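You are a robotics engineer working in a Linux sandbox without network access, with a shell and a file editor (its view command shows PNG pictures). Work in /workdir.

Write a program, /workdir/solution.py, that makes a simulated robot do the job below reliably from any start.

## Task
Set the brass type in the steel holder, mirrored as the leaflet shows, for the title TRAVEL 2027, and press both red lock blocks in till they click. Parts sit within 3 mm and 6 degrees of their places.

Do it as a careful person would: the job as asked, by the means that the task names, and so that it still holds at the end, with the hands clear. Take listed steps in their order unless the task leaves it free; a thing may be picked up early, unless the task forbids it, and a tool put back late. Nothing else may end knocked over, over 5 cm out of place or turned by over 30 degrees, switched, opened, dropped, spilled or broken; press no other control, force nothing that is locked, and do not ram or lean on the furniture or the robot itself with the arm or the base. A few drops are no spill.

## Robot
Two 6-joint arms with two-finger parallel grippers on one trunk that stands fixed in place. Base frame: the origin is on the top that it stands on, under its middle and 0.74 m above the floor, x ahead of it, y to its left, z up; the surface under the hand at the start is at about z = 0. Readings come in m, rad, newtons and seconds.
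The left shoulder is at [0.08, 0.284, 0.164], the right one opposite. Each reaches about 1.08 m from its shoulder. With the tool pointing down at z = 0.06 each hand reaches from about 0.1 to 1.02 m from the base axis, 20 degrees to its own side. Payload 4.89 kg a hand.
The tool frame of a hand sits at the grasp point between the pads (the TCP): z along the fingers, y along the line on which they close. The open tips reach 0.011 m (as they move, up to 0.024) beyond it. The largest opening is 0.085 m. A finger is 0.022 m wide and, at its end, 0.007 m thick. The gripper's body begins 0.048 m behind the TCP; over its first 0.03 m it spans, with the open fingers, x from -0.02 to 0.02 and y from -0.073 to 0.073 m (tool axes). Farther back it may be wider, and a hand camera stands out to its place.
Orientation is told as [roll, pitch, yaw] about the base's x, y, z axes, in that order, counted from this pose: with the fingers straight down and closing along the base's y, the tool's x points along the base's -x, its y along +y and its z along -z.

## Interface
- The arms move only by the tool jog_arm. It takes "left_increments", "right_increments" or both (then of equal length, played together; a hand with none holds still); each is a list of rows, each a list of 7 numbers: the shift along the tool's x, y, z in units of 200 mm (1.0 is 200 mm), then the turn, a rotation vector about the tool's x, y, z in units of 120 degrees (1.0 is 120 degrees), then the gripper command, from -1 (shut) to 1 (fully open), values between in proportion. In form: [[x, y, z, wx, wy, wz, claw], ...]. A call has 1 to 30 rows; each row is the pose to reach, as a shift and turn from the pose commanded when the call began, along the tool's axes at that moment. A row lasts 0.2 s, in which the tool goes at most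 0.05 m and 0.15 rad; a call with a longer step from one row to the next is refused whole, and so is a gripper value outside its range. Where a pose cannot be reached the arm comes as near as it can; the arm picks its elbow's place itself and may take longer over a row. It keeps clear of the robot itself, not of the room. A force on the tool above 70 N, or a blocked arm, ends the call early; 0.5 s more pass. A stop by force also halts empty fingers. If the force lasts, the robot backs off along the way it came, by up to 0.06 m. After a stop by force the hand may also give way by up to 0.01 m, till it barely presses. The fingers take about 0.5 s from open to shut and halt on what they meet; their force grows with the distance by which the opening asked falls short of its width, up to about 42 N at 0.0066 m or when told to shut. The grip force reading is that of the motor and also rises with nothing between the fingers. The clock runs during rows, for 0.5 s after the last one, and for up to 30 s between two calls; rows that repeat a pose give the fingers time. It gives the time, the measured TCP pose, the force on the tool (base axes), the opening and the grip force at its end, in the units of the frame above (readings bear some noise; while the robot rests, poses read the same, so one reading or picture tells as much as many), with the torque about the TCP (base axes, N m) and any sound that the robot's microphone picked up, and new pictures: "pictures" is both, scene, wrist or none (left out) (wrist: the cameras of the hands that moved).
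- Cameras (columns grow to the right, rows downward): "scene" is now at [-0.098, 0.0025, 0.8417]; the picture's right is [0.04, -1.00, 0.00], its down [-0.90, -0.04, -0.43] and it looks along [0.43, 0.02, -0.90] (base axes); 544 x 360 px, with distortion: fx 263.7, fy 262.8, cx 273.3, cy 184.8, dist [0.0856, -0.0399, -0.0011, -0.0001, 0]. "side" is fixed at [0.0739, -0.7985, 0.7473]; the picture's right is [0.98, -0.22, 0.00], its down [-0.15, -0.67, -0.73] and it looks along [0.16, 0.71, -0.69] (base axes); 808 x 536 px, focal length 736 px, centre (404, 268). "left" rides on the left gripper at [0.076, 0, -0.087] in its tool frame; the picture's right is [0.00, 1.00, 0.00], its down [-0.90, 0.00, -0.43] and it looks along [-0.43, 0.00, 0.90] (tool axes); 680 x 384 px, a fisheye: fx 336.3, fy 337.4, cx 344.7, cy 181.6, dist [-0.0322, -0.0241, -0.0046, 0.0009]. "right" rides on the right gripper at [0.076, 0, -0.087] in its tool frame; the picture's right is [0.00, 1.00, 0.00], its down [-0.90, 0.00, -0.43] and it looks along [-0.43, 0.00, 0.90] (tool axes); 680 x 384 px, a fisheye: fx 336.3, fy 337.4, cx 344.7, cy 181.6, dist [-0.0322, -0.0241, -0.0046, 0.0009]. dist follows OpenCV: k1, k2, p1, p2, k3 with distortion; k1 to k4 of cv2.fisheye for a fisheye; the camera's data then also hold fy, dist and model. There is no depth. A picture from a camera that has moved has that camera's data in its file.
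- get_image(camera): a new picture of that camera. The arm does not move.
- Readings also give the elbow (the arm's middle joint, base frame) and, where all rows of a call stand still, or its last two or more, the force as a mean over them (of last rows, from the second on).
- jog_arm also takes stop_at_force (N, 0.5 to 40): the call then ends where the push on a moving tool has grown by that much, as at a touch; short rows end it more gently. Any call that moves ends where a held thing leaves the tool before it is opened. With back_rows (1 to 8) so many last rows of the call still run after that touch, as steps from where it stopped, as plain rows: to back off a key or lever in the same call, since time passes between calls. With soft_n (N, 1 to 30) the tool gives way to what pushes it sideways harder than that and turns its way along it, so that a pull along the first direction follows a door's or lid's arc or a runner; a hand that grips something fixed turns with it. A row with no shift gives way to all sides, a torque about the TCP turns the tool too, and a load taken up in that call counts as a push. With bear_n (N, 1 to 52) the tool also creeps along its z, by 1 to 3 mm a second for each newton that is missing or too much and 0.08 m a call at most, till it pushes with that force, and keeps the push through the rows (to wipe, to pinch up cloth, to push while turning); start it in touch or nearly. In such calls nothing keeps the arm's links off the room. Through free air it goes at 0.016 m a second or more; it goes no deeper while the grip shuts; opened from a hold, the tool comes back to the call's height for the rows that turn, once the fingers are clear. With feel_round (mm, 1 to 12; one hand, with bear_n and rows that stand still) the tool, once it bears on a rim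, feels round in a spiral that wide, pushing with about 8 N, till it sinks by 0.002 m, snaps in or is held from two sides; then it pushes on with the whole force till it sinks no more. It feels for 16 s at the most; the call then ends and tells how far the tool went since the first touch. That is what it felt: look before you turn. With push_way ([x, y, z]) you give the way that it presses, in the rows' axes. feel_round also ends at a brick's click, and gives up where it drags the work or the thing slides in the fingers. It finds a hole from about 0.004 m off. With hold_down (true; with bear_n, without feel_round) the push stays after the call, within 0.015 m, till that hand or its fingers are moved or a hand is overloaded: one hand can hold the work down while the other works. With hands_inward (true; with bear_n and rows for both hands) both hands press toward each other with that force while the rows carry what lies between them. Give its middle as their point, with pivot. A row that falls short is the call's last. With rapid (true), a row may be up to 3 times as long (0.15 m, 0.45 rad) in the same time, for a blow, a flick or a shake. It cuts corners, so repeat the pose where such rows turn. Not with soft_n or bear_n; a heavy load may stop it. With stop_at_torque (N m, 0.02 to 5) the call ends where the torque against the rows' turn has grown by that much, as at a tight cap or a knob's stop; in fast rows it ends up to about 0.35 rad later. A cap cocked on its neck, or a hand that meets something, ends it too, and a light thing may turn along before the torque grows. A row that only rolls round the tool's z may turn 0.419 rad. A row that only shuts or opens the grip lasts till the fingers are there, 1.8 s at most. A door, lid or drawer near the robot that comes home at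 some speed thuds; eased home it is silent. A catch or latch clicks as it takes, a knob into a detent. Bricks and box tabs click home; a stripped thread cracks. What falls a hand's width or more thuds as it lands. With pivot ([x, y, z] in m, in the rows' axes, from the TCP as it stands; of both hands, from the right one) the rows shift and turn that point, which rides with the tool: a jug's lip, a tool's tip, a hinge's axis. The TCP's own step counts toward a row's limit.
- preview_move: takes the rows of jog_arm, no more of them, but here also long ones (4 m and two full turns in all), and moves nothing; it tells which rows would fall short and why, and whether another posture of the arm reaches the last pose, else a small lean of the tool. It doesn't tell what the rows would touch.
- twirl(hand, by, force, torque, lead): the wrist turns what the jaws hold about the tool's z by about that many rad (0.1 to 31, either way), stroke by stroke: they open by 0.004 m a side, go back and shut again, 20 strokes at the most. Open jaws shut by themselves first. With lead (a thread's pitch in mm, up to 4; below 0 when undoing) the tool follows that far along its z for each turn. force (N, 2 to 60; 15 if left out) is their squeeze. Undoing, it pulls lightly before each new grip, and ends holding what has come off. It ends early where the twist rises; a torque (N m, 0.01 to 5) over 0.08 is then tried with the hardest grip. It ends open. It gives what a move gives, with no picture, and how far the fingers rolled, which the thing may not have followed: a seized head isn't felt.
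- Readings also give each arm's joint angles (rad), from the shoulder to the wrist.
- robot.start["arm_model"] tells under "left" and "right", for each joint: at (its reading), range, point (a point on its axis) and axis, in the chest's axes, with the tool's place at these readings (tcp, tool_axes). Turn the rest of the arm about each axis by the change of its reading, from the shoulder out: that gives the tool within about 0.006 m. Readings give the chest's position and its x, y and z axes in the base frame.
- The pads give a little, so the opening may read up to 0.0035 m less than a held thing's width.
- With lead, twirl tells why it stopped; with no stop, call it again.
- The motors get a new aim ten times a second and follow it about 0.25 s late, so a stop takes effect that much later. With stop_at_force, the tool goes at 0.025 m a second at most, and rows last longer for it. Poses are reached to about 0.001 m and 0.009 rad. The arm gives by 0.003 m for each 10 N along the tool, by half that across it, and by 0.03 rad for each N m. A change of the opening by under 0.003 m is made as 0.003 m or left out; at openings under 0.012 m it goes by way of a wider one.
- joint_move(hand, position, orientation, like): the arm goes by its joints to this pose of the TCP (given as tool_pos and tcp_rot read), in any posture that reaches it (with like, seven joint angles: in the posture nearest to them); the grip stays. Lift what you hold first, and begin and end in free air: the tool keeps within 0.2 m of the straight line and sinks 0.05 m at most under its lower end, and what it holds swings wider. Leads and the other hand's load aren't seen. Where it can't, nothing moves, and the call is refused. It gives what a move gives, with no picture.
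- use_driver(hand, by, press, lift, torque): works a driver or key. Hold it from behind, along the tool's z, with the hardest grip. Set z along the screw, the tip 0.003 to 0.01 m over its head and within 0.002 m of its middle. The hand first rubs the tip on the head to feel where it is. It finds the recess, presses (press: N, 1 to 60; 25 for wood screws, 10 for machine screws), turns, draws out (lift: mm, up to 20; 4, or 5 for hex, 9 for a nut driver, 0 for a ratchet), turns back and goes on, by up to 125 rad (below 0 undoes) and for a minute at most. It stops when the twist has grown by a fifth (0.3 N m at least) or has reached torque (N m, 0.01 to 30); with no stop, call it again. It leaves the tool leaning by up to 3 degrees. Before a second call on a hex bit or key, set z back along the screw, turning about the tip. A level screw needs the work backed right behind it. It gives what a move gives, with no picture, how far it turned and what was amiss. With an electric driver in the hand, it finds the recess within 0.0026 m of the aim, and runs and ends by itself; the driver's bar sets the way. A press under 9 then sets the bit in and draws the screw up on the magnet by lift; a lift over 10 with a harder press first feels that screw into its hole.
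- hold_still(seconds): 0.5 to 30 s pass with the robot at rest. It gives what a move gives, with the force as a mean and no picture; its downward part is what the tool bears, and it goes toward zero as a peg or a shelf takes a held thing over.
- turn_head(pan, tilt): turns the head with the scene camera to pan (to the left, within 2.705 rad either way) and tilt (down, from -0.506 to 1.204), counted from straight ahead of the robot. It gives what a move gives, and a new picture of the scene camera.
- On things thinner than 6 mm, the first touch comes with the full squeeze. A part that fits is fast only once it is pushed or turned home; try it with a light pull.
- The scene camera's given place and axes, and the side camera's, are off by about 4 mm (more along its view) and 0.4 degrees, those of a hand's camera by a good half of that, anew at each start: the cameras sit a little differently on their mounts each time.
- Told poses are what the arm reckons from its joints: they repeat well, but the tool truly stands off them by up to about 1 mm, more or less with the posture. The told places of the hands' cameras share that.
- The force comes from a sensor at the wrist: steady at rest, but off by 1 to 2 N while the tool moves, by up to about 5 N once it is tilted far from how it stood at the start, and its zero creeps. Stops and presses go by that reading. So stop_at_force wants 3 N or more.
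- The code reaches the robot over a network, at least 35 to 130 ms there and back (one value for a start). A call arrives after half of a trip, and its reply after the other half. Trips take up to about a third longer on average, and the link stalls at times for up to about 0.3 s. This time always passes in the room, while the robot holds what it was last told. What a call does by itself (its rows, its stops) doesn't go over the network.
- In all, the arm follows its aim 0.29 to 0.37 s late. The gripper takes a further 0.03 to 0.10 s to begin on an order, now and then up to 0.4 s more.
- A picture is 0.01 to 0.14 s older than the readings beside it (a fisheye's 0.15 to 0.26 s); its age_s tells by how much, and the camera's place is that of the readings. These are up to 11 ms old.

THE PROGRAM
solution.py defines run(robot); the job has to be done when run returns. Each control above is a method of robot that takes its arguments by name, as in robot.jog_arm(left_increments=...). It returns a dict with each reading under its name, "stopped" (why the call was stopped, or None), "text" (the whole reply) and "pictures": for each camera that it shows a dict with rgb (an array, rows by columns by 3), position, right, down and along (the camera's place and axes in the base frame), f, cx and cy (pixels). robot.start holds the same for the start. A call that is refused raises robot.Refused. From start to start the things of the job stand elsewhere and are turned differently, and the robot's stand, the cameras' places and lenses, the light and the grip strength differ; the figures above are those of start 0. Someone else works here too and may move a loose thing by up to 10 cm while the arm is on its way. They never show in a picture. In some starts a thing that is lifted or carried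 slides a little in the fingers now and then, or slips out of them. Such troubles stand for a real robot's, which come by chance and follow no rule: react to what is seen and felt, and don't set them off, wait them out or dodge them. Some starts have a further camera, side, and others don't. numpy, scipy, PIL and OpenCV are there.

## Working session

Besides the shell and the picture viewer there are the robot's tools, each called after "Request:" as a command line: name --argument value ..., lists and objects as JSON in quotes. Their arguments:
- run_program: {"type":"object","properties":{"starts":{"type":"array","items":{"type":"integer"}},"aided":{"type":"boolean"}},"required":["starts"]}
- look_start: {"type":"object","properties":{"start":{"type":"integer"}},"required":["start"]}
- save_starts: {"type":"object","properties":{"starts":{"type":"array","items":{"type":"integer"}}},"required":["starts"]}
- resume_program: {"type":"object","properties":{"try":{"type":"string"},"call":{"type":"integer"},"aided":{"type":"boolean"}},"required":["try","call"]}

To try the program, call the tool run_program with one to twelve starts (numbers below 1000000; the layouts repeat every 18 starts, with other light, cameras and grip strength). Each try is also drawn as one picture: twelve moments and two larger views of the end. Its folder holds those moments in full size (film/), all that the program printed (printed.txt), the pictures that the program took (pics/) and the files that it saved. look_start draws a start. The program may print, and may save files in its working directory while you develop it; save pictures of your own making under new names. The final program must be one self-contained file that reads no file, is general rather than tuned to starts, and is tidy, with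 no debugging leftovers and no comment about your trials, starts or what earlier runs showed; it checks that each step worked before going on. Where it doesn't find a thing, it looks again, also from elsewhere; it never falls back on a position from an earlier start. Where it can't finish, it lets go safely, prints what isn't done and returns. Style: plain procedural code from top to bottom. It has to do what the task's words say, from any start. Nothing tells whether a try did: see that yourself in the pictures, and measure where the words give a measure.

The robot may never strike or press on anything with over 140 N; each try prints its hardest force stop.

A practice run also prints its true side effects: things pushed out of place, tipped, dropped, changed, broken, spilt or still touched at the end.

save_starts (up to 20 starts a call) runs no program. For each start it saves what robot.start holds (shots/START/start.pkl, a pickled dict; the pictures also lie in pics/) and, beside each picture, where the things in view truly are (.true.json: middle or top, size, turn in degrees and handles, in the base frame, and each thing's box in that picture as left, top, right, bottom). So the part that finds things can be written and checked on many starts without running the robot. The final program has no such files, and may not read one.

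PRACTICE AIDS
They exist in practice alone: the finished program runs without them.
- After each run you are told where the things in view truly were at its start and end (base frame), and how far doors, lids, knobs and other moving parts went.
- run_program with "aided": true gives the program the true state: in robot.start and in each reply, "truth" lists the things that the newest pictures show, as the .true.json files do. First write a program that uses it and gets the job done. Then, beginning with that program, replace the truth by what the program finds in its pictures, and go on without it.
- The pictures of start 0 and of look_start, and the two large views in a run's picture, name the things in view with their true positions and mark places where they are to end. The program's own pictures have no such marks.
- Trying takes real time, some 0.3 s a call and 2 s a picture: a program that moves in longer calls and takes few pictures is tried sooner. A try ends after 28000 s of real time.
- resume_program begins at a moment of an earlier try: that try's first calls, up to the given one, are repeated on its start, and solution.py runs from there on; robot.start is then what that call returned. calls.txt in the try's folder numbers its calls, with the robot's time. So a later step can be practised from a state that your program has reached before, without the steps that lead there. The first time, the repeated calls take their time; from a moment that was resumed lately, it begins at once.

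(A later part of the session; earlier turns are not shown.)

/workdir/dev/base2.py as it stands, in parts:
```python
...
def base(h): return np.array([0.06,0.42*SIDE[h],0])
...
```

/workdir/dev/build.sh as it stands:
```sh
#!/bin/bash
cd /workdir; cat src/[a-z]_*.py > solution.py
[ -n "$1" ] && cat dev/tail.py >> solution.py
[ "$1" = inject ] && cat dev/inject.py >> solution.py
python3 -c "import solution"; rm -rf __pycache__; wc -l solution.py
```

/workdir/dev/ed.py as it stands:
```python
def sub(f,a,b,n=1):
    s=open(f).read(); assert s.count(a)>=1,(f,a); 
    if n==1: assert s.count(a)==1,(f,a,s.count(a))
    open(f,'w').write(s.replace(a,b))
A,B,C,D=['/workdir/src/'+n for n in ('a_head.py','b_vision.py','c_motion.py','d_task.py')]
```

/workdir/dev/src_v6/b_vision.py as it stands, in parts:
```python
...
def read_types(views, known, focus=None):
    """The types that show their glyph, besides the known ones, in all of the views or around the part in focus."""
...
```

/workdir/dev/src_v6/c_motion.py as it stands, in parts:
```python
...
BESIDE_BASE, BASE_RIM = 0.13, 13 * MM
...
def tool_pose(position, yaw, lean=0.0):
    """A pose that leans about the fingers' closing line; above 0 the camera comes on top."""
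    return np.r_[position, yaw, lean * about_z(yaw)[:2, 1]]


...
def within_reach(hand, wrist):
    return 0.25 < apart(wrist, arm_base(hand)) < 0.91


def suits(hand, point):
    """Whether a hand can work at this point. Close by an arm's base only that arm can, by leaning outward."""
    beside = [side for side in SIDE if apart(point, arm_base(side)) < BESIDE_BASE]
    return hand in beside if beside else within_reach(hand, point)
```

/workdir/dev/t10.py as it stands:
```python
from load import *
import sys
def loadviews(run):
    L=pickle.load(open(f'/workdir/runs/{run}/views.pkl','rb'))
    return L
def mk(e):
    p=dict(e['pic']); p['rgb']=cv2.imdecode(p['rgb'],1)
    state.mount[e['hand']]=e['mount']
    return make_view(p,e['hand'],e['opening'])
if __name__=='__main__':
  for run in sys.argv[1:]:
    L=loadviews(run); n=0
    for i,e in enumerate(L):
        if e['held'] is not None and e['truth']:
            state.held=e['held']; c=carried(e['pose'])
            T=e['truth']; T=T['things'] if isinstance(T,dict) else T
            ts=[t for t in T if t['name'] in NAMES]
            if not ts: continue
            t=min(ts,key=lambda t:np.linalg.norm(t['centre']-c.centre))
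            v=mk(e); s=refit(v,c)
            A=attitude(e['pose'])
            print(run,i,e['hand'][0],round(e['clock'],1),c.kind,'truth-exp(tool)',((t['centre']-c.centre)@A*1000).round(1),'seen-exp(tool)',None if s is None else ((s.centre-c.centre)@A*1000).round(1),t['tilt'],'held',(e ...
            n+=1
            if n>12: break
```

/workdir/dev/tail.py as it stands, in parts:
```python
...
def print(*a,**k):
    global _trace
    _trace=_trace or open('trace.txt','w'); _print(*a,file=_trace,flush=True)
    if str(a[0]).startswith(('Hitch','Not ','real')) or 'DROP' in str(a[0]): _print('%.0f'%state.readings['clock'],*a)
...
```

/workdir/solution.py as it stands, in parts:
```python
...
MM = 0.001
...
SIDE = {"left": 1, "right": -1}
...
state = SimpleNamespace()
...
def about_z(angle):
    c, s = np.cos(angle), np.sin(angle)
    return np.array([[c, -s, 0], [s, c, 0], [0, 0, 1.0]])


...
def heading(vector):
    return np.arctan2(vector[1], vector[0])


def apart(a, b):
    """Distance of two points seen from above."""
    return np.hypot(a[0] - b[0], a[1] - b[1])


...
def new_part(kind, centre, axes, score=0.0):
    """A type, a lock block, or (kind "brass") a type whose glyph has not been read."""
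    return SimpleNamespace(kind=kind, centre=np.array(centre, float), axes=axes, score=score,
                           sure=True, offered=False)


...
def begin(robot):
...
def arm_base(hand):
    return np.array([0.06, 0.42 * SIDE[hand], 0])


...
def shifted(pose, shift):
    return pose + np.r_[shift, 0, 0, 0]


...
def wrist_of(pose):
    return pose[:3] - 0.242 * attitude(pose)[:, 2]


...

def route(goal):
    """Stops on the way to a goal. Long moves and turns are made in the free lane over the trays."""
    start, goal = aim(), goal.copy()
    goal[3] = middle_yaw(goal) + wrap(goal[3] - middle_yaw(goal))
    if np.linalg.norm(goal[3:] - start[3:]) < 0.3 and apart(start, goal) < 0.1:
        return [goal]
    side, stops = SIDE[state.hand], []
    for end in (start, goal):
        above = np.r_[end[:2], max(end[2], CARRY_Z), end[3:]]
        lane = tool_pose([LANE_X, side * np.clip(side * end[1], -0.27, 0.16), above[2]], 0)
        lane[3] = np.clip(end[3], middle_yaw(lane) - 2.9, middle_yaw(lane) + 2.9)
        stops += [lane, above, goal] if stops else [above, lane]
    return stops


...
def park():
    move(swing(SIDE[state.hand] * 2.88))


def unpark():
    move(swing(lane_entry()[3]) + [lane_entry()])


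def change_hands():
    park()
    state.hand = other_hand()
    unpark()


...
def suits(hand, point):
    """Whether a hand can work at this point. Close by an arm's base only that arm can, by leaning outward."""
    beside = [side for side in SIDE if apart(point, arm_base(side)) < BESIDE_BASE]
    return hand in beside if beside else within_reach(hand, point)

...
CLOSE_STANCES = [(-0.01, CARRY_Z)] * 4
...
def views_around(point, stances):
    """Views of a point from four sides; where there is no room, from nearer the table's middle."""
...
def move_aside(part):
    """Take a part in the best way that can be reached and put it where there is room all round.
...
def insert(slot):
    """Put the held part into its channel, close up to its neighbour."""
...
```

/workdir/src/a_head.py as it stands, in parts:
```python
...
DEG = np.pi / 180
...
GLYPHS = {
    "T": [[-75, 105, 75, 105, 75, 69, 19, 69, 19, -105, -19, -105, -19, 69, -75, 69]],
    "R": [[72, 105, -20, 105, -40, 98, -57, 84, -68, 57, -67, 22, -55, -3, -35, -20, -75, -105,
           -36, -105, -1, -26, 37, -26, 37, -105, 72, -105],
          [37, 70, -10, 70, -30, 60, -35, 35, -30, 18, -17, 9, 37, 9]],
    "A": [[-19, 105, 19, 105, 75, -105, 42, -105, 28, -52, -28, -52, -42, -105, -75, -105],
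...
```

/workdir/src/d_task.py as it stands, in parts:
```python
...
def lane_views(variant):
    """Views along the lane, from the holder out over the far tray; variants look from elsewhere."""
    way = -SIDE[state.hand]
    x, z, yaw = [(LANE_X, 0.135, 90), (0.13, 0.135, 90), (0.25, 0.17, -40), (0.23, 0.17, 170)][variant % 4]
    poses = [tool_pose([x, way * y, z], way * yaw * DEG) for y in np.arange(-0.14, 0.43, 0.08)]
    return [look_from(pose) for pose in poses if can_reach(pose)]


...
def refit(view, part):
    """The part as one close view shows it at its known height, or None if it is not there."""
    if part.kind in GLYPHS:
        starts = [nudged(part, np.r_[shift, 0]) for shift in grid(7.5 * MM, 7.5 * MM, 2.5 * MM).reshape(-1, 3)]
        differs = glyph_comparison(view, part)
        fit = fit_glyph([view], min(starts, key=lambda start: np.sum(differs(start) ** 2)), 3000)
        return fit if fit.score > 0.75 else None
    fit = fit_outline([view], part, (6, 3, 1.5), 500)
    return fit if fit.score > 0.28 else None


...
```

Request:
resume_program --try "031_start67" --call 197 --aided true

```text
start 67: the program ran to its end; ended at 410 s after 6 calls; force stops 0; side effects: none; picture: runs/032_start67/film.png
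truly, at the start (base frame, m): steel type holder middle [0.185, -0.081, 0.015], turned -20.0 degrees; letter t type middle [0.276, 0.137, 0.009], turned -175.0 degrees; letter r type middle [0.174, -0.417, 0.012], turned 77.0 degrees; letter a type middle [0.159, 0.166, 0.02], turned -90.0 degrees; letter v type middle [0.221, -0.274, 0.02], turned -90.0 degrees; letter e type middle [0.221, 0.218, 0.02], turned -90.0 degrees; letter l type middle [0.241, -0.429, 0.012], turned -60.0 degrees; diamond type middle [0.221, -0.326, 0.02], turned -90.0 degrees; figure two type middle [0.159, 0.114, 0.02], turned -90.0 degrees; figure nought type middle [0.185, 0.256, 0.012], turned 73.0 degrees; figure two type middle [0.221, -0.222, 0.02], turned -90.0 degrees; figure seven type middle [0.159, -0.274, 0.02], turned -90.0 degrees; diamond type middle [0.221, 0.062, 0.02], turned -90.0 degrees; red lock block middle [0.25, 0.26, 0.013], turned -69.0 degrees; red lock block middle [0.159, -0.378, 0.021], turned -90.0 degrees; teal t-shirt middle [0.433, -0.68, 0.03], its own corners (two of the hem, then the upper outer ends) [[0.356, -0.659, 0.002], [0.422, -0.709, 0.005], [0.421, -0.766, 0.001], [0.378, -0.591, 0.001]], the middle of its top edge [0.532, -0.705, 0.009], 18% lying open
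truly, at the end (base frame, m): steel type holder middle [0.185, -0.081, 0.015], turned -20.0 degrees; letter t type middle [0.238, -0.103, 0.03], turned -20.0 degrees; letter r type middle [0.173, -0.489, 0.012], turned 72.0 degrees; letter a type middle [0.159, 0.166, 0.02], turned -90.0 degrees; letter v type middle [0.221, -0.272, 0.02], turned -90.0 degrees; letter e type middle [0.221, 0.218, 0.02], turned -90.0 degrees; letter l type middle [0.241, -0.429, 0.012], turned -60.0 degrees; diamond type middle [0.22, -0.324, 0.02], turned -90.0 degrees; figure two type middle [0.159, 0.114, 0.02], turned -90.0 degrees; figure nought type middle [0.185, 0.256, 0.012], turned 73.0 degrees; figure two type middle [0.221, -0.22, 0.02], turned -90.0 degrees; figure seven type middle [0.159, -0.272, 0.02], turned -90.0 degrees; diamond type middle [0.221, 0.062, 0.02], turned -90.0 degrees; red lock block middle [0.25, 0.26, 0.013], turned -69.0 degrees; red lock block middle [0.158, -0.376, 0.021], turned -90.0 degrees; right type case middle [0.189, -0.297, 0.006], turned -90.0 degrees
[ 0.2443     -0.3668      0.0968     -0.01253204  0.00833275  0.51993673] [-0.281 -0.337  0.     2.471  1.632  1.702 -0.236]
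0.3057702423715897 False
goal [ 188. -562.   97.] [-31.  16.  26.] lead 5 rows 6 right hand would fall short: row 4, 5, 6 (row 4: the arm would meet the robot's body; short by 0.085 m and 0.105 rad; another posture of the arm reaches the last pose)
       [ 244. -367.   97.] [-1.  0. 30.] wrist [ 365. -369.  307.] 309
       [ 220. -160.   97.] [-1. -0.  0.] wrist [ 220. -160.  339.] 305
       [ 220. -160.   97.] [-31.  -0.   0.] wrist [ 220. -160.  339.] 305
       [ 204. -361.   97.] [-31.   8.  13.] wrist [ 257. -394.  331.] 199
       [ 188. -562.   97.] [-31.  16.  26.] wrist [ 291. -625.  307.] 309
       [ 188. -562.   97.] [-31.  16.  26.] wrist [ 291. -625.  307.] 309
0.23182272959274358 False
goal [ 212. -513.   97.] [-31.  16.  26.] lead 5 rows 6 right hand would fall short: row 4, 5, 6 (row 4: the arm would meet the robot's body; short by 0.052 m and 0.087 rad; another posture of the arm reaches the last pose)
       [ 244. -367.   97.] [-1.  0. 30.] wrist [ 365. -369.  307.] 309
       [ 220. -160.   97.] [-1. -0.  0.] wrist [ 220. -160.  339.] 305
       [ 220. -160.   97.] [-31.  -0.   0.] wrist [ 220. -160.  339.] 305
       [ 216. -336.   97.] [-31.   8.  13.] wrist [ 269. -369.  331.] 216
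       [ 212. -513.   97.] [-31.  16.  26.] wrist [ 315. -576.  307.] 299
       [ 212. -513.   97.] [-31.  16.  26.] wrist [ 315. -576.  307.] 299
0.21688148589941514 False
goal [ 250. -536.   97.] [-31.  16.  26.] lead 5 rows 6 right hand would fall short: row 4, 5, 6 (row 4: the arm would meet the robot's body; short by 0.047 m and 0.07 rad; another posture of the arm reaches the last pose)
       [ 244. -367.   97.] [-1.  0. 30.] wrist [ 365. -369.  307.] 309
       [ 220. -160.   97.] [-1. -0.  0.] wrist [ 220. -160.  339.] 305
       [ 220. -160.   97.] [-31.  -0.   0.] wrist [ 220. -160.  339.] 305
       [ 235. -348.   97.] [-31.   8.  13.] wrist [ 289. -381.  331.] 232
       [ 250. -536.   97.] [-31.  16.  26.] wrist [ 354. -599.  307.] 344
       [ 250. -536.   97.] [-31.  16.  26.] wrist [ 354. -599.  307.] 344
```

```bash
cd /workdir && python3 - <<'E'
import sys; sys.path.insert(0,'dev')
from ed import *
sub(C,'''def route(goal):
''','''def round_base(start, end):
    """Stops from one pose to another that keep the wrist away from the arm's own base."""
    stops = [start]
    for pose in np.linspace(start, end, 6)[1:-1]:
        reach = wrist_of(pose) - arm_base(state.hand)
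        short = 0.27 - np.hypot(*reach[:2])
        if short > 10 * MM:
            stops.append(shifted(pose, about_z(heading(reach))[:, 0] * short))
    return stops + [end]


def route(goal):
''')
sub(C,'''        stops += [lane, above, goal] if stops else [above, lane]
''','''        stops += round_base(lane, above) + [goal] if stops else round_base(above, lane)
''')
E
cat > dev/probe2.py <<'E'


class Got(Exception): pass
def run(robot):
    global look_from, pick, hand_over, can_reach
    np.set_printoptions(suppress=True)
    begin(robot)
    state.hand='left'; park(); state.hand='right'; unpark()
    real_look, real_can = look_from, can_reach
    for hand in ('right','left'):
        if hand!=state.hand: change_hands()
        state.holder[hand]=np.array([.2,0,-1.57])
        count=[0]
        def can_reach(*a):
            count[0]+=1
            if count[0]>45: raise Got(None)
            return real_can(*a)
        look_from=lambda pose: pose
        def pick(part,yaw,lean=0,shift=0,rise=0): raise Got(lean)
        def hand_over(part): raise Got(None)
        print(hand); xs=[0.0,.06,.12,.17,.22,.28,.33,.37]
        print('      '+''.join('%8.2f'%x for x in xs))
        for y in [-.54,-.49,-.43,-.37,-.3,-.2,.2,.3,.37,.43,.48]:
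            row=''
            for x in xs:
                p=np.array([x,y,.0115])
                if min(apart(p,arm_base(h)) for h in SIDE)<.095: row+='       .'; continue
                count[0]=0; n=len(views_around(p,CLOSE_STANCES)); count[0]=0
                try: move_aside(new_part('R',p,about_z(.5)))
                except Got as g: l=g.args[0]
                row+='%8s'%('%s%d/%s'%('*' if suits(hand,p) else '',n,'-' if l is None else '%d'%round(np.degrees(l))))
            print('%6.2f'%y+row)
        look_from,can_reach=real_look,real_can
E
cat src/[a-z]_*.py dev/probe2.py > solution.py; python3 -c "import solution"
```

```text
(no output)
```

Request:
run_program --starts '[0]' --aided true

```text
start 0: the program ran to its end; ended at 232 s after 1200 calls; force stops 0; side effects: none; picture: runs/033_start0/film.png
truly, at the start (base frame, m): steel type holder middle [0.195, -0.033, 0.015], turned 91.0 degrees; letter t type middle [0.221, 0.164, 0.02], turned -90.0 degrees; letter r type middle [0.228, -0.327, 0.02], turned -90.0 degrees; letter a type middle [0.159, 0.216, 0.02], turned -90.0 degrees; letter v type middle [0.228, -0.223, 0.02], turned -90.0 degrees; letter e type middle [0.254, 0.317, 0.012], turned -179.0 degrees; letter l type middle [0.166, -0.275, 0.02], turned -90.0 degrees; diamond type middle [0.228, -0.275, 0.02], turned -90.0 degrees; figure two type middle [0.217, 0.31, 0.012], turned 75.0 degrees; figure nought type middle [0.221, 0.216, 0.02], turned -90.0 degrees; figure two type middle [0.228, -0.171, 0.02], turned -90.0 degrees; figure seven type middle [0.222, -0.368, 0.012], turned 160.0 degrees; diamond type middle [0.221, 0.112, 0.02], turned -90.0 degrees; red lock block middle [0.159, 0.268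, 0.021], turned -90.0 degrees; red lock block middle [0.166, -0.327, 0.021], turned -90.0 degrees; type leaflet middle [0.435, -0.018, 0.133], turned -102.0 degrees
truly, at the end (base frame, m): steel type holder middle [0.195, -0.033, 0.015], turned 91.0 degrees; letter t type middle [0.221, 0.164, 0.02], turned -90.0 degrees; letter r type middle [0.228, -0.327, 0.02], turned -90.0 degrees; letter a type middle [0.159, 0.216, 0.02], turned -90.0 degrees; letter v type middle [0.228, -0.223, 0.02], turned -90.0 degrees; letter e type middle [0.254, 0.317, 0.012], turned -179.0 degrees; letter l type middle [0.166, -0.275, 0.02], turned -90.0 degrees; diamond type middle [0.228, -0.275, 0.02], turned -90.0 degrees; figure two type middle [0.217, 0.31, 0.012], turned 75.0 degrees; figure nought type middle [0.221, 0.216, 0.02], turned -90.0 degrees; figure two type middle [0.228, -0.171, 0.02], turned -90.0 degrees; figure seven type middle [0.222, -0.368, 0.012], turned 160.0 degrees; diamond type middle [0.221, 0.112, 0.02], turned -90.0 degrees; red lock block middle [0.159, 0.268, 0.021], turned -90.0 degrees; red lock block middle [0.166, -0.327, 0.021], turned -90.0 degrees; left type case middle [0.19, 0.19, 0.006], turned -90.0 degrees
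right
          0.00    0.06    0.12    0.17    0.22    0.28    0.33    0.37
 -0.54     0/-   *1/36    4/36   4/-24   3/-12    *4/0    *4/0    *4/0
 -0.49       .       .       .    4/44    4/24    4/12    *4/0    *4/0
 -0.43       .       .       .   *4/36    4/24    4/12    *4/0    *2/0
 -0.37       .       .       .   *4/36    1/24    4/12    *4/0    *2/-
 -0.30    4/36   *4/44    4/36    4/24    4/12    *4/0    *4/-    *4/-
 -0.20    4/12    4/12    4/12    4/12    *4/0    *4/0    *4/-    *4/-
  0.20    *4/0    *4/0    *4/0    *4/0    *4/0    *4/0    *4/-    *4/-
  0.30  *2/-24   3/-12  *4/-12    *4/0    *4/0    *4/0    *4/-    *3/-
  0.37       .       .       .   3/-24    *4/0    *4/0    *4/0    *1/-
  0.43       .       .       .   1/-24  *4/-12    *4/0    *4/0    *4/0
  0.48       .       .       .     0/-    2/44   4/-12   4/-12   4/-24
left
          0.00    0.06    0.12    0.17    0.22    0.28    0.33    0.37
 -0.54     0/-     0/-     0/-    0/52    0/36   1/-24    0/24   0/-24
 -0.49       .       .       .     0/-    2/24    4/12    4/12   4/-12
 -0.43       .       .       .   1/-24  *4/-12    *4/0    *4/0    *4/0
 -0.37       .       .       .   3/-12    *4/0    *4/0    *4/0    *1/-
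 -0.30  *2/-12   3/-24  *4/-24    *4/0    *4/0    *4/0    *4/-    *3/-
 -0.20    *4/0    *4/0    *4/0    *4/0    *4/0    *4/0    *4/-    *4/-
  0.20   4/-12   4/-12   4/-12    4/12    *4/0    *4/0    *4/-    *4/-
  0.30    4/36   *4/44    4/36   4/-24   4/-12    *4/0    *4/-    *4/-
  0.37       .       .       .   *4/36   2/-24    4/12    *4/0    *2/-
  0.43       .       .       .   *4/44   4/-24    4/12    *4/0    *2/0
  0.48       .       .       .   *4/36    4/24    4/12    *4/0    *4/0
```

```bash
cd /workdir && python3 - <<'E'
import sys; sys.path.insert(0,'dev')
from ed import *
sub(C,'''    """Whether a hand can work at this point. Close by an arm's base only that arm can, by leaning outward."""
    beside = [side for side in SIDE if apart(point, arm_base(side)) < BESIDE_BASE]
    return hand in beside if beside else within_reach(hand, point)
''','''    """Whether a hand can work at this point. Close by an arm's base, and beyond it, only that arm can."""
    near, far = sorted(SIDE, key=lambda side: apart(point, arm_base(side)))
    if apart(point, arm_base(near)) < BESIDE_BASE or not within_reach(far, point):
        return hand == near
    return within_reach(hand, point)
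''')
E
dev/build.sh dev
```

```text
1586 solution.py
```

Request:
resume_program --try "031_start67" --call 197 --aided true

```text
start 67: the program ran to its end; ended at 1849 s after 641 calls; force stops 0; side effects: none; picture: runs/034_start67/film.png
truly, at the start (base frame, m): steel type holder middle [0.185, -0.081, 0.015], turned -20.0 degrees; letter t type middle [0.276, 0.137, 0.009], turned -175.0 degrees; letter r type middle [0.174, -0.417, 0.012], turned 77.0 degrees; letter a type middle [0.159, 0.166, 0.02], turned -90.0 degrees; letter v type middle [0.221, -0.274, 0.02], turned -90.0 degrees; letter e type middle [0.221, 0.218, 0.02], turned -90.0 degrees; letter l type middle [0.241, -0.429, 0.012], turned -60.0 degrees; diamond type middle [0.221, -0.326, 0.02], turned -90.0 degrees; figure two type middle [0.159, 0.114, 0.02], turned -90.0 degrees; figure nought type middle [0.185, 0.256, 0.012], turned 73.0 degrees; figure two type middle [0.221, -0.222, 0.02], turned -90.0 degrees; figure seven type middle [0.159, -0.274, 0.02], turned -90.0 degrees; diamond type middle [0.221, 0.062, 0.02], turned -90.0 degrees; red lock block middle [0.25, 0.26, 0.013], turned -69.0 degrees; red lock block middle [0.159, -0.378, 0.021], turned -90.0 degrees; teal t-shirt middle [0.433, -0.68, 0.03], its own corners (two of the hem, then the upper outer ends) [[0.356, -0.659, 0.002], [0.422, -0.709, 0.005], [0.421, -0.766, 0.001], [0.378, -0.591, 0.001]], the middle of its top edge [0.532, -0.705, 0.009], 18% lying open
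truly, at the end (base frame, m): steel type holder middle [0.185, -0.081, 0.015], turned -20.0 degrees; letter t type middle [0.238, -0.103, 0.03], turned -20.0 degrees; letter r type middle [0.221, -0.097, 0.03], turned -20.0 degrees; letter a type middle [0.204, -0.091, 0.03], turned -20.0 degrees; letter v type middle [0.187, -0.085, 0.03], turned -20.0 degrees; letter e type middle [0.17, -0.079, 0.03], turned -20.0 degrees; letter l type middle [0.153, -0.072, 0.03], turned -20.0 degrees; diamond type middle [0.138, -0.114, 0.03], turned -20.0 degrees; figure two type middle [0.172, -0.126, 0.03], turned -20.0 degrees; figure nought type middle [0.189, -0.132, 0.03], turned -20.0 degrees; figure two type middle [0.206, -0.138, 0.03], turned -20.0 degrees; figure seven type middle [0.155, -0.12, 0.03], turned -20.0 degrees; diamond type middle [0.223, -0.145, 0.03], turned 160.0 degrees; red lock block middle [0.133, -0.065, 0.031], turned -20.0 degrees; red lock block middle [0.118, -0.106, 0.031], turned 160.0 degrees
1404 Hitch with the 0: a part slipped out of the fingers.
1496 Hitch with the 7: the 7 is not where it was seen.
1618 Hitch with the diamond: a part slipped out of the fingers.
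1849 real 1621.8010938167572
```

```bash
cd /workdir && grep -v "fit_holder" runs/034_start67/trace.txt | cut -c1-420 | head -32; grep -B6 -A6 "^Hitch with the 7" runs/034_start67/trace.txt | cut -c1-260
```

```text
 419.4 r survey()
 433.2 r locate_holder(7 views)
 479.1   stock 7 views [diamond[221.7  62.9  19.5] y90.1 up[0. 0. 1.] s0.98, T[ 238.8 -102.4   29.5] y-20.2 up[0. 0. 1.] s0.97, 0[185.7 256.9  11.5] y74.0 up[0. 0. 1.] s0.97, A[159.8 166.8  19.5] y-90.0 up[0. 0. 1.] s0.96, E[221.7 218.6  23.5] y-89.6 up[0. 0. 1.] s0.96, 2[159.8 114.8  19.5] y-90.7 up[0. 0. 1.] s0.95, 2[ 222.1 -219.5   19.5] y-90.9 up[0. 0. 1.] s0.98?, lock[251.  260.8  13. ] y111.5 up[-0. -0.  1.] s0
 479.1 r change_hands()
 528.1 l survey()
 542.0 l locate_holder(7 views)
 559.5   stock 7 views [diamond[ 220.6 -323.    19.5] y89.9 up[0. 0. 1.] s0.98, 7[ 159.  -271.    19.5] y-90.0 up[0. 0. 1.] s0.97, 2[ 221.3 -218.8   23.5] y-90.4 up[0. 0. 1.] s0.96, V[ 221.  -271.    19.5] y-90.8 up[0. 0. 1.] s0.96, L[ 241.8 -430.4   11.5] y-58.7 up[0. 0. 1.] s0.96?, L[ 240.7 -420.2   23.5] y-58.8 up[0. 0. 1.] s0.94?, lock[ 158.9 -374.3   25. ] y92.2 up[ 0. -0.  1.] s0.81?, lock[ 345.8 -150.1   15. ]
 559.5 l change_hands()
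 615.2 r survey()
 629.3   stock 7 views [E[221.9 219.2  19.5] y-89.6 up[0. 0. 1.] s0.96] gone ['lock']
 629.3 r change_hands()
 675.2 l survey()
 687.7   stock 6 views [2[ 221.3 -219.    19.5] y-90.7 up[0. 0. 1.] s0.95] gone []
 687.7 l change_hands()
 723.5 r survey()
 736.0   stock 6 views 0 views gone []
 736.0 r change_hands()
 773.7 l survey()
 790.6   stock 8 views [7[ 158.4 -272.    23.5] y-89.6 up[0. 0. 1.] s0.95, 2[ 220.7 -220.    23.5] y-90.7 up[0. 0. 1.] s0.95, 0[184.7 244.6  29.5] y74.2 up[0. 0. 1.] s0.88?] gone []
 790.6 l change_hands()
 849.1 r survey()
 865.7   stock 8 views [0[185.1 256.9  11.5] y73.6 up[0. 0. 1.] s0.97] gone ['0']
 865.7 r change_hands()
 918.1 l survey()
 936.6   stock 8 views [2[ 221.9 -219.3   19.5] y-90.6 up[0. 0. 1.] s0.96, 7[ 159.4 -271.2   19.5] y-90.0 up[0. 0. 1.] s0.95, 2[159.4 114.3  23.5] y-90.4 up[0. 0. 1.] s0.94, R[ 173.7 -489.    11.5] y72.4 up[0. 0. 1.] s0.93?, lock[ 158.2 -375.1   21. ] y88.6 up[ 0. -0.  1.] s0.77?] gone []
 936.6 l change_hands()
 995.3 r examine(R[ 173.7 -489.    11.5] y72.4 up[0. 0. 1.] s0.93?)
1007.1   stock 4 views [R[ 173.6 -489.8   11.5] y72.0 up[0. 0. 1.] s0.97] gone []
1007.1 r move_aside(R[ 173.6 -489.8   11.5] y72.0 up[0. 0. 1.] s0.97)
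1007.1 r pick(R[ 173.6 -489.8   11.5] y72.0 up[0. 0. 1.] s0.97, 5.9692, 0.6283, 0.0000, 0.0000)
1009.7 r   refit(view, R[ 173.6 -489.8   11.5] y72.0 up[0. 0. 1.] s0.97) -> R[ 173.6 -489.8   11.5] y72.4 up[0. 0. 1.] s0.98
1013.4 r   touch([ 199.4 -498.    32.4]) -> 0.0000
1472.7 r   touch([ 166.  -123.4   53.7]) -> 0.0014
1475.3 r   touch([ 171.2 -125.3   55.9], 4, 0.0015) -> 0.0026
         fit_holder 1 H[ 177.1 -103.7] -20.27 n48 sh0.81 d [-0.1  0.2 -1.5] 
1477.9 r   refit(view, 2[ 172.6 -125.4   29.5] y-20.2 up[0. 0. 1.] s0.00) -> 2[ 171.8 -125.5   29.5] y-20.3 up[0. 0. 1.] s0.96
1479.3 r examine(7[155.9 -89.3   7.5] y139.5 up[0. 0. 1.] s0.82?)
1495.6   stock 4 views 0 views gone []
Hitch with the 7: the 7 is not where it was seen.
1527.2   stock 4 views 0 views gone []
1527.2 r change_hands()
1579.8 l pick(7[ 159.4 -271.2   19.5] y-90.0 up[0. 0. 1.] s0.95, -1.5715, 0, -0.0030)
1583.8 l   refit(view, 7[ 159.4 -271.2   19.5] y-90.0 up[0. 0. 1.] s0.95) -> 7[ 159.5 -271.8   19.5] y-89.6 up[0. 0. 1.] s0.97
1587.2 l   touch([ 159.5 -268.8   45. ]) -> 0.0000
1590.1 l insert(slot:7)
```

```bash
cd /workdir && python3 - <<'E'
import sys; sys.path.insert(0,'dev')
from ed import *
sub(D,'''    """Views along the lane, from the holder out over the far tray; variants look from elsewhere."""''','''    """Views along the lane, from the holder out past the far tray; variants look from elsewhere."""''')
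sub(D,'''0.43, 0.08)]
    return [look_from''','''0.43, 0.08)]
    poses.append(tool_pose([x, way * 0.5, z + 0.015], way * 90 * DEG, -15 * DEG))
    return [look_from''')
E
grep -A22 "^Hitch with the V: a part" runs/031_start56/trace.txt | grep -v fit_holder | cut -c1-230; for s in 62 66; do grep -B5 -A4 "^Hitch with the [VL]" runs/031_start$s/trace.txt | grep -v fit_holder | cut -c1-200; done
```

```text
Hitch with the V: a part slipped out of the fingers.
 280.9   stock 4 views [brass[212.6  30.1  34.1] y-80.0 up[0.  0.5 0.8] s0.98?] gone []
 280.9 r examine(brass[212.6  30.1  34.1] y-80.0 up[0.  0.5 0.8] s0.98?)
 317.6   stock 4 views [brass[212.6  30.5  34.6] y-79.8 up[0.  0.5 0.8] s0.97?] gone []
 317.6 r turn_up(brass[212.6  30.5  34.6] y-79.8 up[0.  0.5 0.8] s0.97)
 317.6 r move_aside(brass[212.6  30.5  34.6] y-79.8 up[0.  0.5 0.8] s0.97)
 317.6 r pick(brass[212.6  30.5  34.6] y-79.8 up[0.  0.5 0.8] s0.97, 0.1784, 0.0000, 0.0000, 0.0070)
 330.6 r   refit(view, brass[212.6  30.5  34.6] y-79.8 up[0.  0.5 0.8] s0.97) -> None
Hitch with the V: the brass is not where it was seen.
 346.0   stock 4 views [2[ 215.6 -113.6   19.5] y-83.1 up[0. 0. 1.] s0.96, brass[212.5  30.7  34.6] y-78.9 up[-0.   0.5  0.8] s0.99?] gone []
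 346.0 r examine(brass[212.5  30.7  34.6] y-78.9 up[-0.   0.5  0.8] s0.99?)
 380.0   stock 4 views [brass[212.5  30.4  34.5] y-79.6 up[0.  0.5 0.9] s0.97?] gone []
 380.0 r turn_up(brass[212.5  30.4  34.5] y-79.6 up[0.  0.5 0.9] s0.97)
 380.0 r move_aside(brass[212.5  30.4  34.5] y-79.6 up[0.  0.5 0.9] s0.97)
 380.0 r pick(brass[212.5  30.4  34.5] y-79.6 up[0.  0.5 0.9] s0.97, 0.1808, 0.2094, 0.0080, 0.0070)
 389.8 r   refit(view, brass[212.5  30.4  34.5] y-79.6 up[0.  0.5 0.9] s0.97) -> brass[212.1  30.4  34.5] y-79.7 up[0.  0.5 0.9] s0.44
 392.8 r   touch([224.8  32.7  66.5]) -> 0.0000
 395.3 r set_down([1.4800, 1.1309, 1.8291, 0.7819, 4.6216, 4.2725, 4.9707, 3.9235, -0.0873, -0.4363, 0.2618, -0.7854, 3.0543, 2.7053, 3.4034, 2.3562], 0.2094)
 402.6 r   touch([ 71.2 157.7  39.9]) -> 0.0080
 405.1 r examine(brass[ 70.1 145.1  11.5] y-4.9 up[-0.  0.  1.] s0.00?)
 429.2   stock 4 views [V[ 71.  154.2  11.5] y-5.0 up[0. 0. 1.] s0.96] gone []
 429.2 r pick(V[ 71.  154.2  11.5] y-5.0 up[0. 0. 1.] s0.96, 3.0549, 0, 0.0030)
 439.8 r   refit(view, V[ 71.  154.2  11.5] y-5.0 up[0. 0. 1.] s0.96) -> V[ 70.8 153.8  11.5] y-4.9 up[0. 0. 1.] s0.97
 276.7 r   refit(view, A[142.8   4.8  29.5] y175.3 up[0. 0. 1.] s0.00) -> A[142.4   4.6  29.5] y174.9 up[0. 0. 1.] s0.98
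 278.0 r change_hands()
 305.6 l pick(V[ 121.3 -247.8   11.5] y177.7 up[0. 0. 1.] s0.98, 3.1018, 0, -0.0030)
 312.3 l   refit(view, V[ 121.3 -247.8   11.5] y177.7 up[0. 0. 1.] s0.98) -> V[ 120.3 -248.    11.5] y177.8 up[0. 0. 1.] s0.98
 315.8 l   touch([ 123.3 -248.1   37. ]) -> 0.0000
Hitch with the V: the fingers did not close on the V as they should.
 337.7   stock 4 views [V[  22.8 -245.8   11.5] y-175.0 up[0. 0. 1.] s0.96, lock[ 126.9 -320.9   13. ] y107.1 up[ 0. -0.  1.] s0.71?] gone []
 337.7 l move_aside(V[  22.8 -245.8   11.5] y-175.0 up[0. 0. 1.] s0.96)
 337.7 l pick(V[  22.8 -245.8   11.5] y-175.0 up[0. 0. 1.] s0.96, -1.4833, 0.0000, 0.0000, 0.0000)
 351.3 l   refit(view, V[  22.8 -245.8   11.5] y-175.0 up[0. 0. 1.] s0.96) -> V[  23.8 -246.5   11.5] y-174.8 up[0. 0. 1.] s0.99
 545.4 l pick(L[  72.2 -144.9   11.5] y-173.7 up[0. 0. 1.] s0.98, 0.1091, 0, 0.0030)
 551.2 l   refit(view, L[  72.2 -144.9   11.5] y-173.7 up[0. 0. 1.] s0.98) -> L[  72.9 -145.3   11.5] y-173.6 up[0. 0. 1.] s0.98
 554.6 l   touch([  75.8 -144.9   37. ]) -> 0.0000
 557.4 l insert(slot:L)
 561.8 l   refit(view, L[234.9 -15.1  71.1] y100.0 up[0. 0. 1.] s0.00) -> L[234.3 -12.6  71.1] y99.5 up[0. 0. 1.] s0.95
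Hitch with the L: the L has shifted in the fingers.
 561.8 l set_down([0.0873, 0.4363, -0.2618, 0.7854, 3.2289, 3.5779, 2.8798, 3.9270], 0.0020)
 570.0 l   touch([  72.9 -144.7   29. ]) -> 0.0116
 589.0   stock 4 views 0 views gone []
 589.0 l examine(L[  70.3 -144.8   11.5] y-175.3 up[ 0. -0.  1.] s0.00?)
```

```bash
cd /workdir && python3 - <<'E'
import sys; sys.path.insert(0,'dev')
from ed import *
sub(D,'''    """The part as one close view shows it at its known height, or None if it is not there."""''','''    """The part as one close view shows it at its known height, or None if it is not there.

    An unread type that shows too little of its brass outline is tried with each glyph."""''')
sub(D,'''    return fit if fit.score > 0.28 else None
''','''    if fit.score > 0.28:
        return fit
    reads = [refit(view, new_part(kind, part.centre, part.axes)) for kind in GLYPHS if part.kind == "brass"]
    return max(filter(None, reads), key=lambda read: read.score, default=None)
''')
E
dev/build.sh dev; cat dev/load.py; cat > dev/t45.py <<'E'
from t10 import *
for run,t,c,y,tilt in (('031_start56',330.6,[212.6,30.5,34.6],-79.8,None),('030_start44',477.4,[212.9,.6,34.4],173.2,None)):
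    L=loadviews(run); i=min(range(len(L)),key=lambda i:abs(L[i]['clock']-t))
    vs=[mk(e) for e in L[i-4:i]]; state.hand=L[i]['hand']
    p=read_types(vs,[],new_part('brass',np.array(c)/1000,np.eye(3)))
    p=min(p,key=lambda q:apart(q.centre,np.array(c)/1000))
    r=refit(mk(L[i]),p); print(p.kind,p.centre,p.score,'->',r and (r.kind,r.centre,r.score))
E
cd dev && OMP_NUM_THREADS=1 python3 t45.py
```

```text
1592 solution.py
import pickle,time,sys,glob,os
exec(''.join(open(f).read() for f in sorted(glob.glob('/workdir/src/[a-z]_*.py'))))
from sheet import sheet
state.mount={h:np.zeros(6) for h in SIDE}
NAMES={'letter t type':'T','letter r type':'R','letter a type':'A','letter v type':'V','letter e type':'E','letter l type':'L','diamond type':'diamond','figure two type':'2','figure nought type':'0','figure seven type':'7','red lock block':'lock'}
def compare(parts,T,verbose=False):
    out=[]
    for p in parts:
        t=min([t for t in T if t['name'] in NAMES],key=lambda t:apart(t['centre'],p.centre))
        d=(p.centre-t['centre'])*1000; k=NAMES[t['name']]
        e=np.degrees(wrap(heading(p.axes[:,0] if is_upright(p) else p.axes[:,2])-np.radians(t['yaw'])))
        if k in SAME_BOTH_WAYS and not t['tilt']: e=(e+90)%180-90
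        bad=np.linalg.norm(d)>3 or abs(e)>2.5 or (k!=p.kind and not t['tilt']) or (t['tilt']==0)!=is_upright(p) or p.score<(0.88 if p.kind in GLYPHS else 0.6)
        if bad or verbose: print('    ','BAD' if bad else '   ',p.kind,k,t['tilt'],p.centre.round(3),'err',d.round(1),round(e,1),'up',p.axes[2].round(1),'score',round(p.score,2))
        out.append(id(t))
    return out
brass [0.21259618 0.03055055 0.03462248] 0.9723439 -> ('V', array([0.21268218, 0.03047974, 0.03462245]), np.float32(0.99148077))
brass [0.21287134 0.00056096 0.03440555] 0.95454264 -> ('L', array([0.21269705, 0.00063466, 0.03440564]), np.float32(0.99415565))
```

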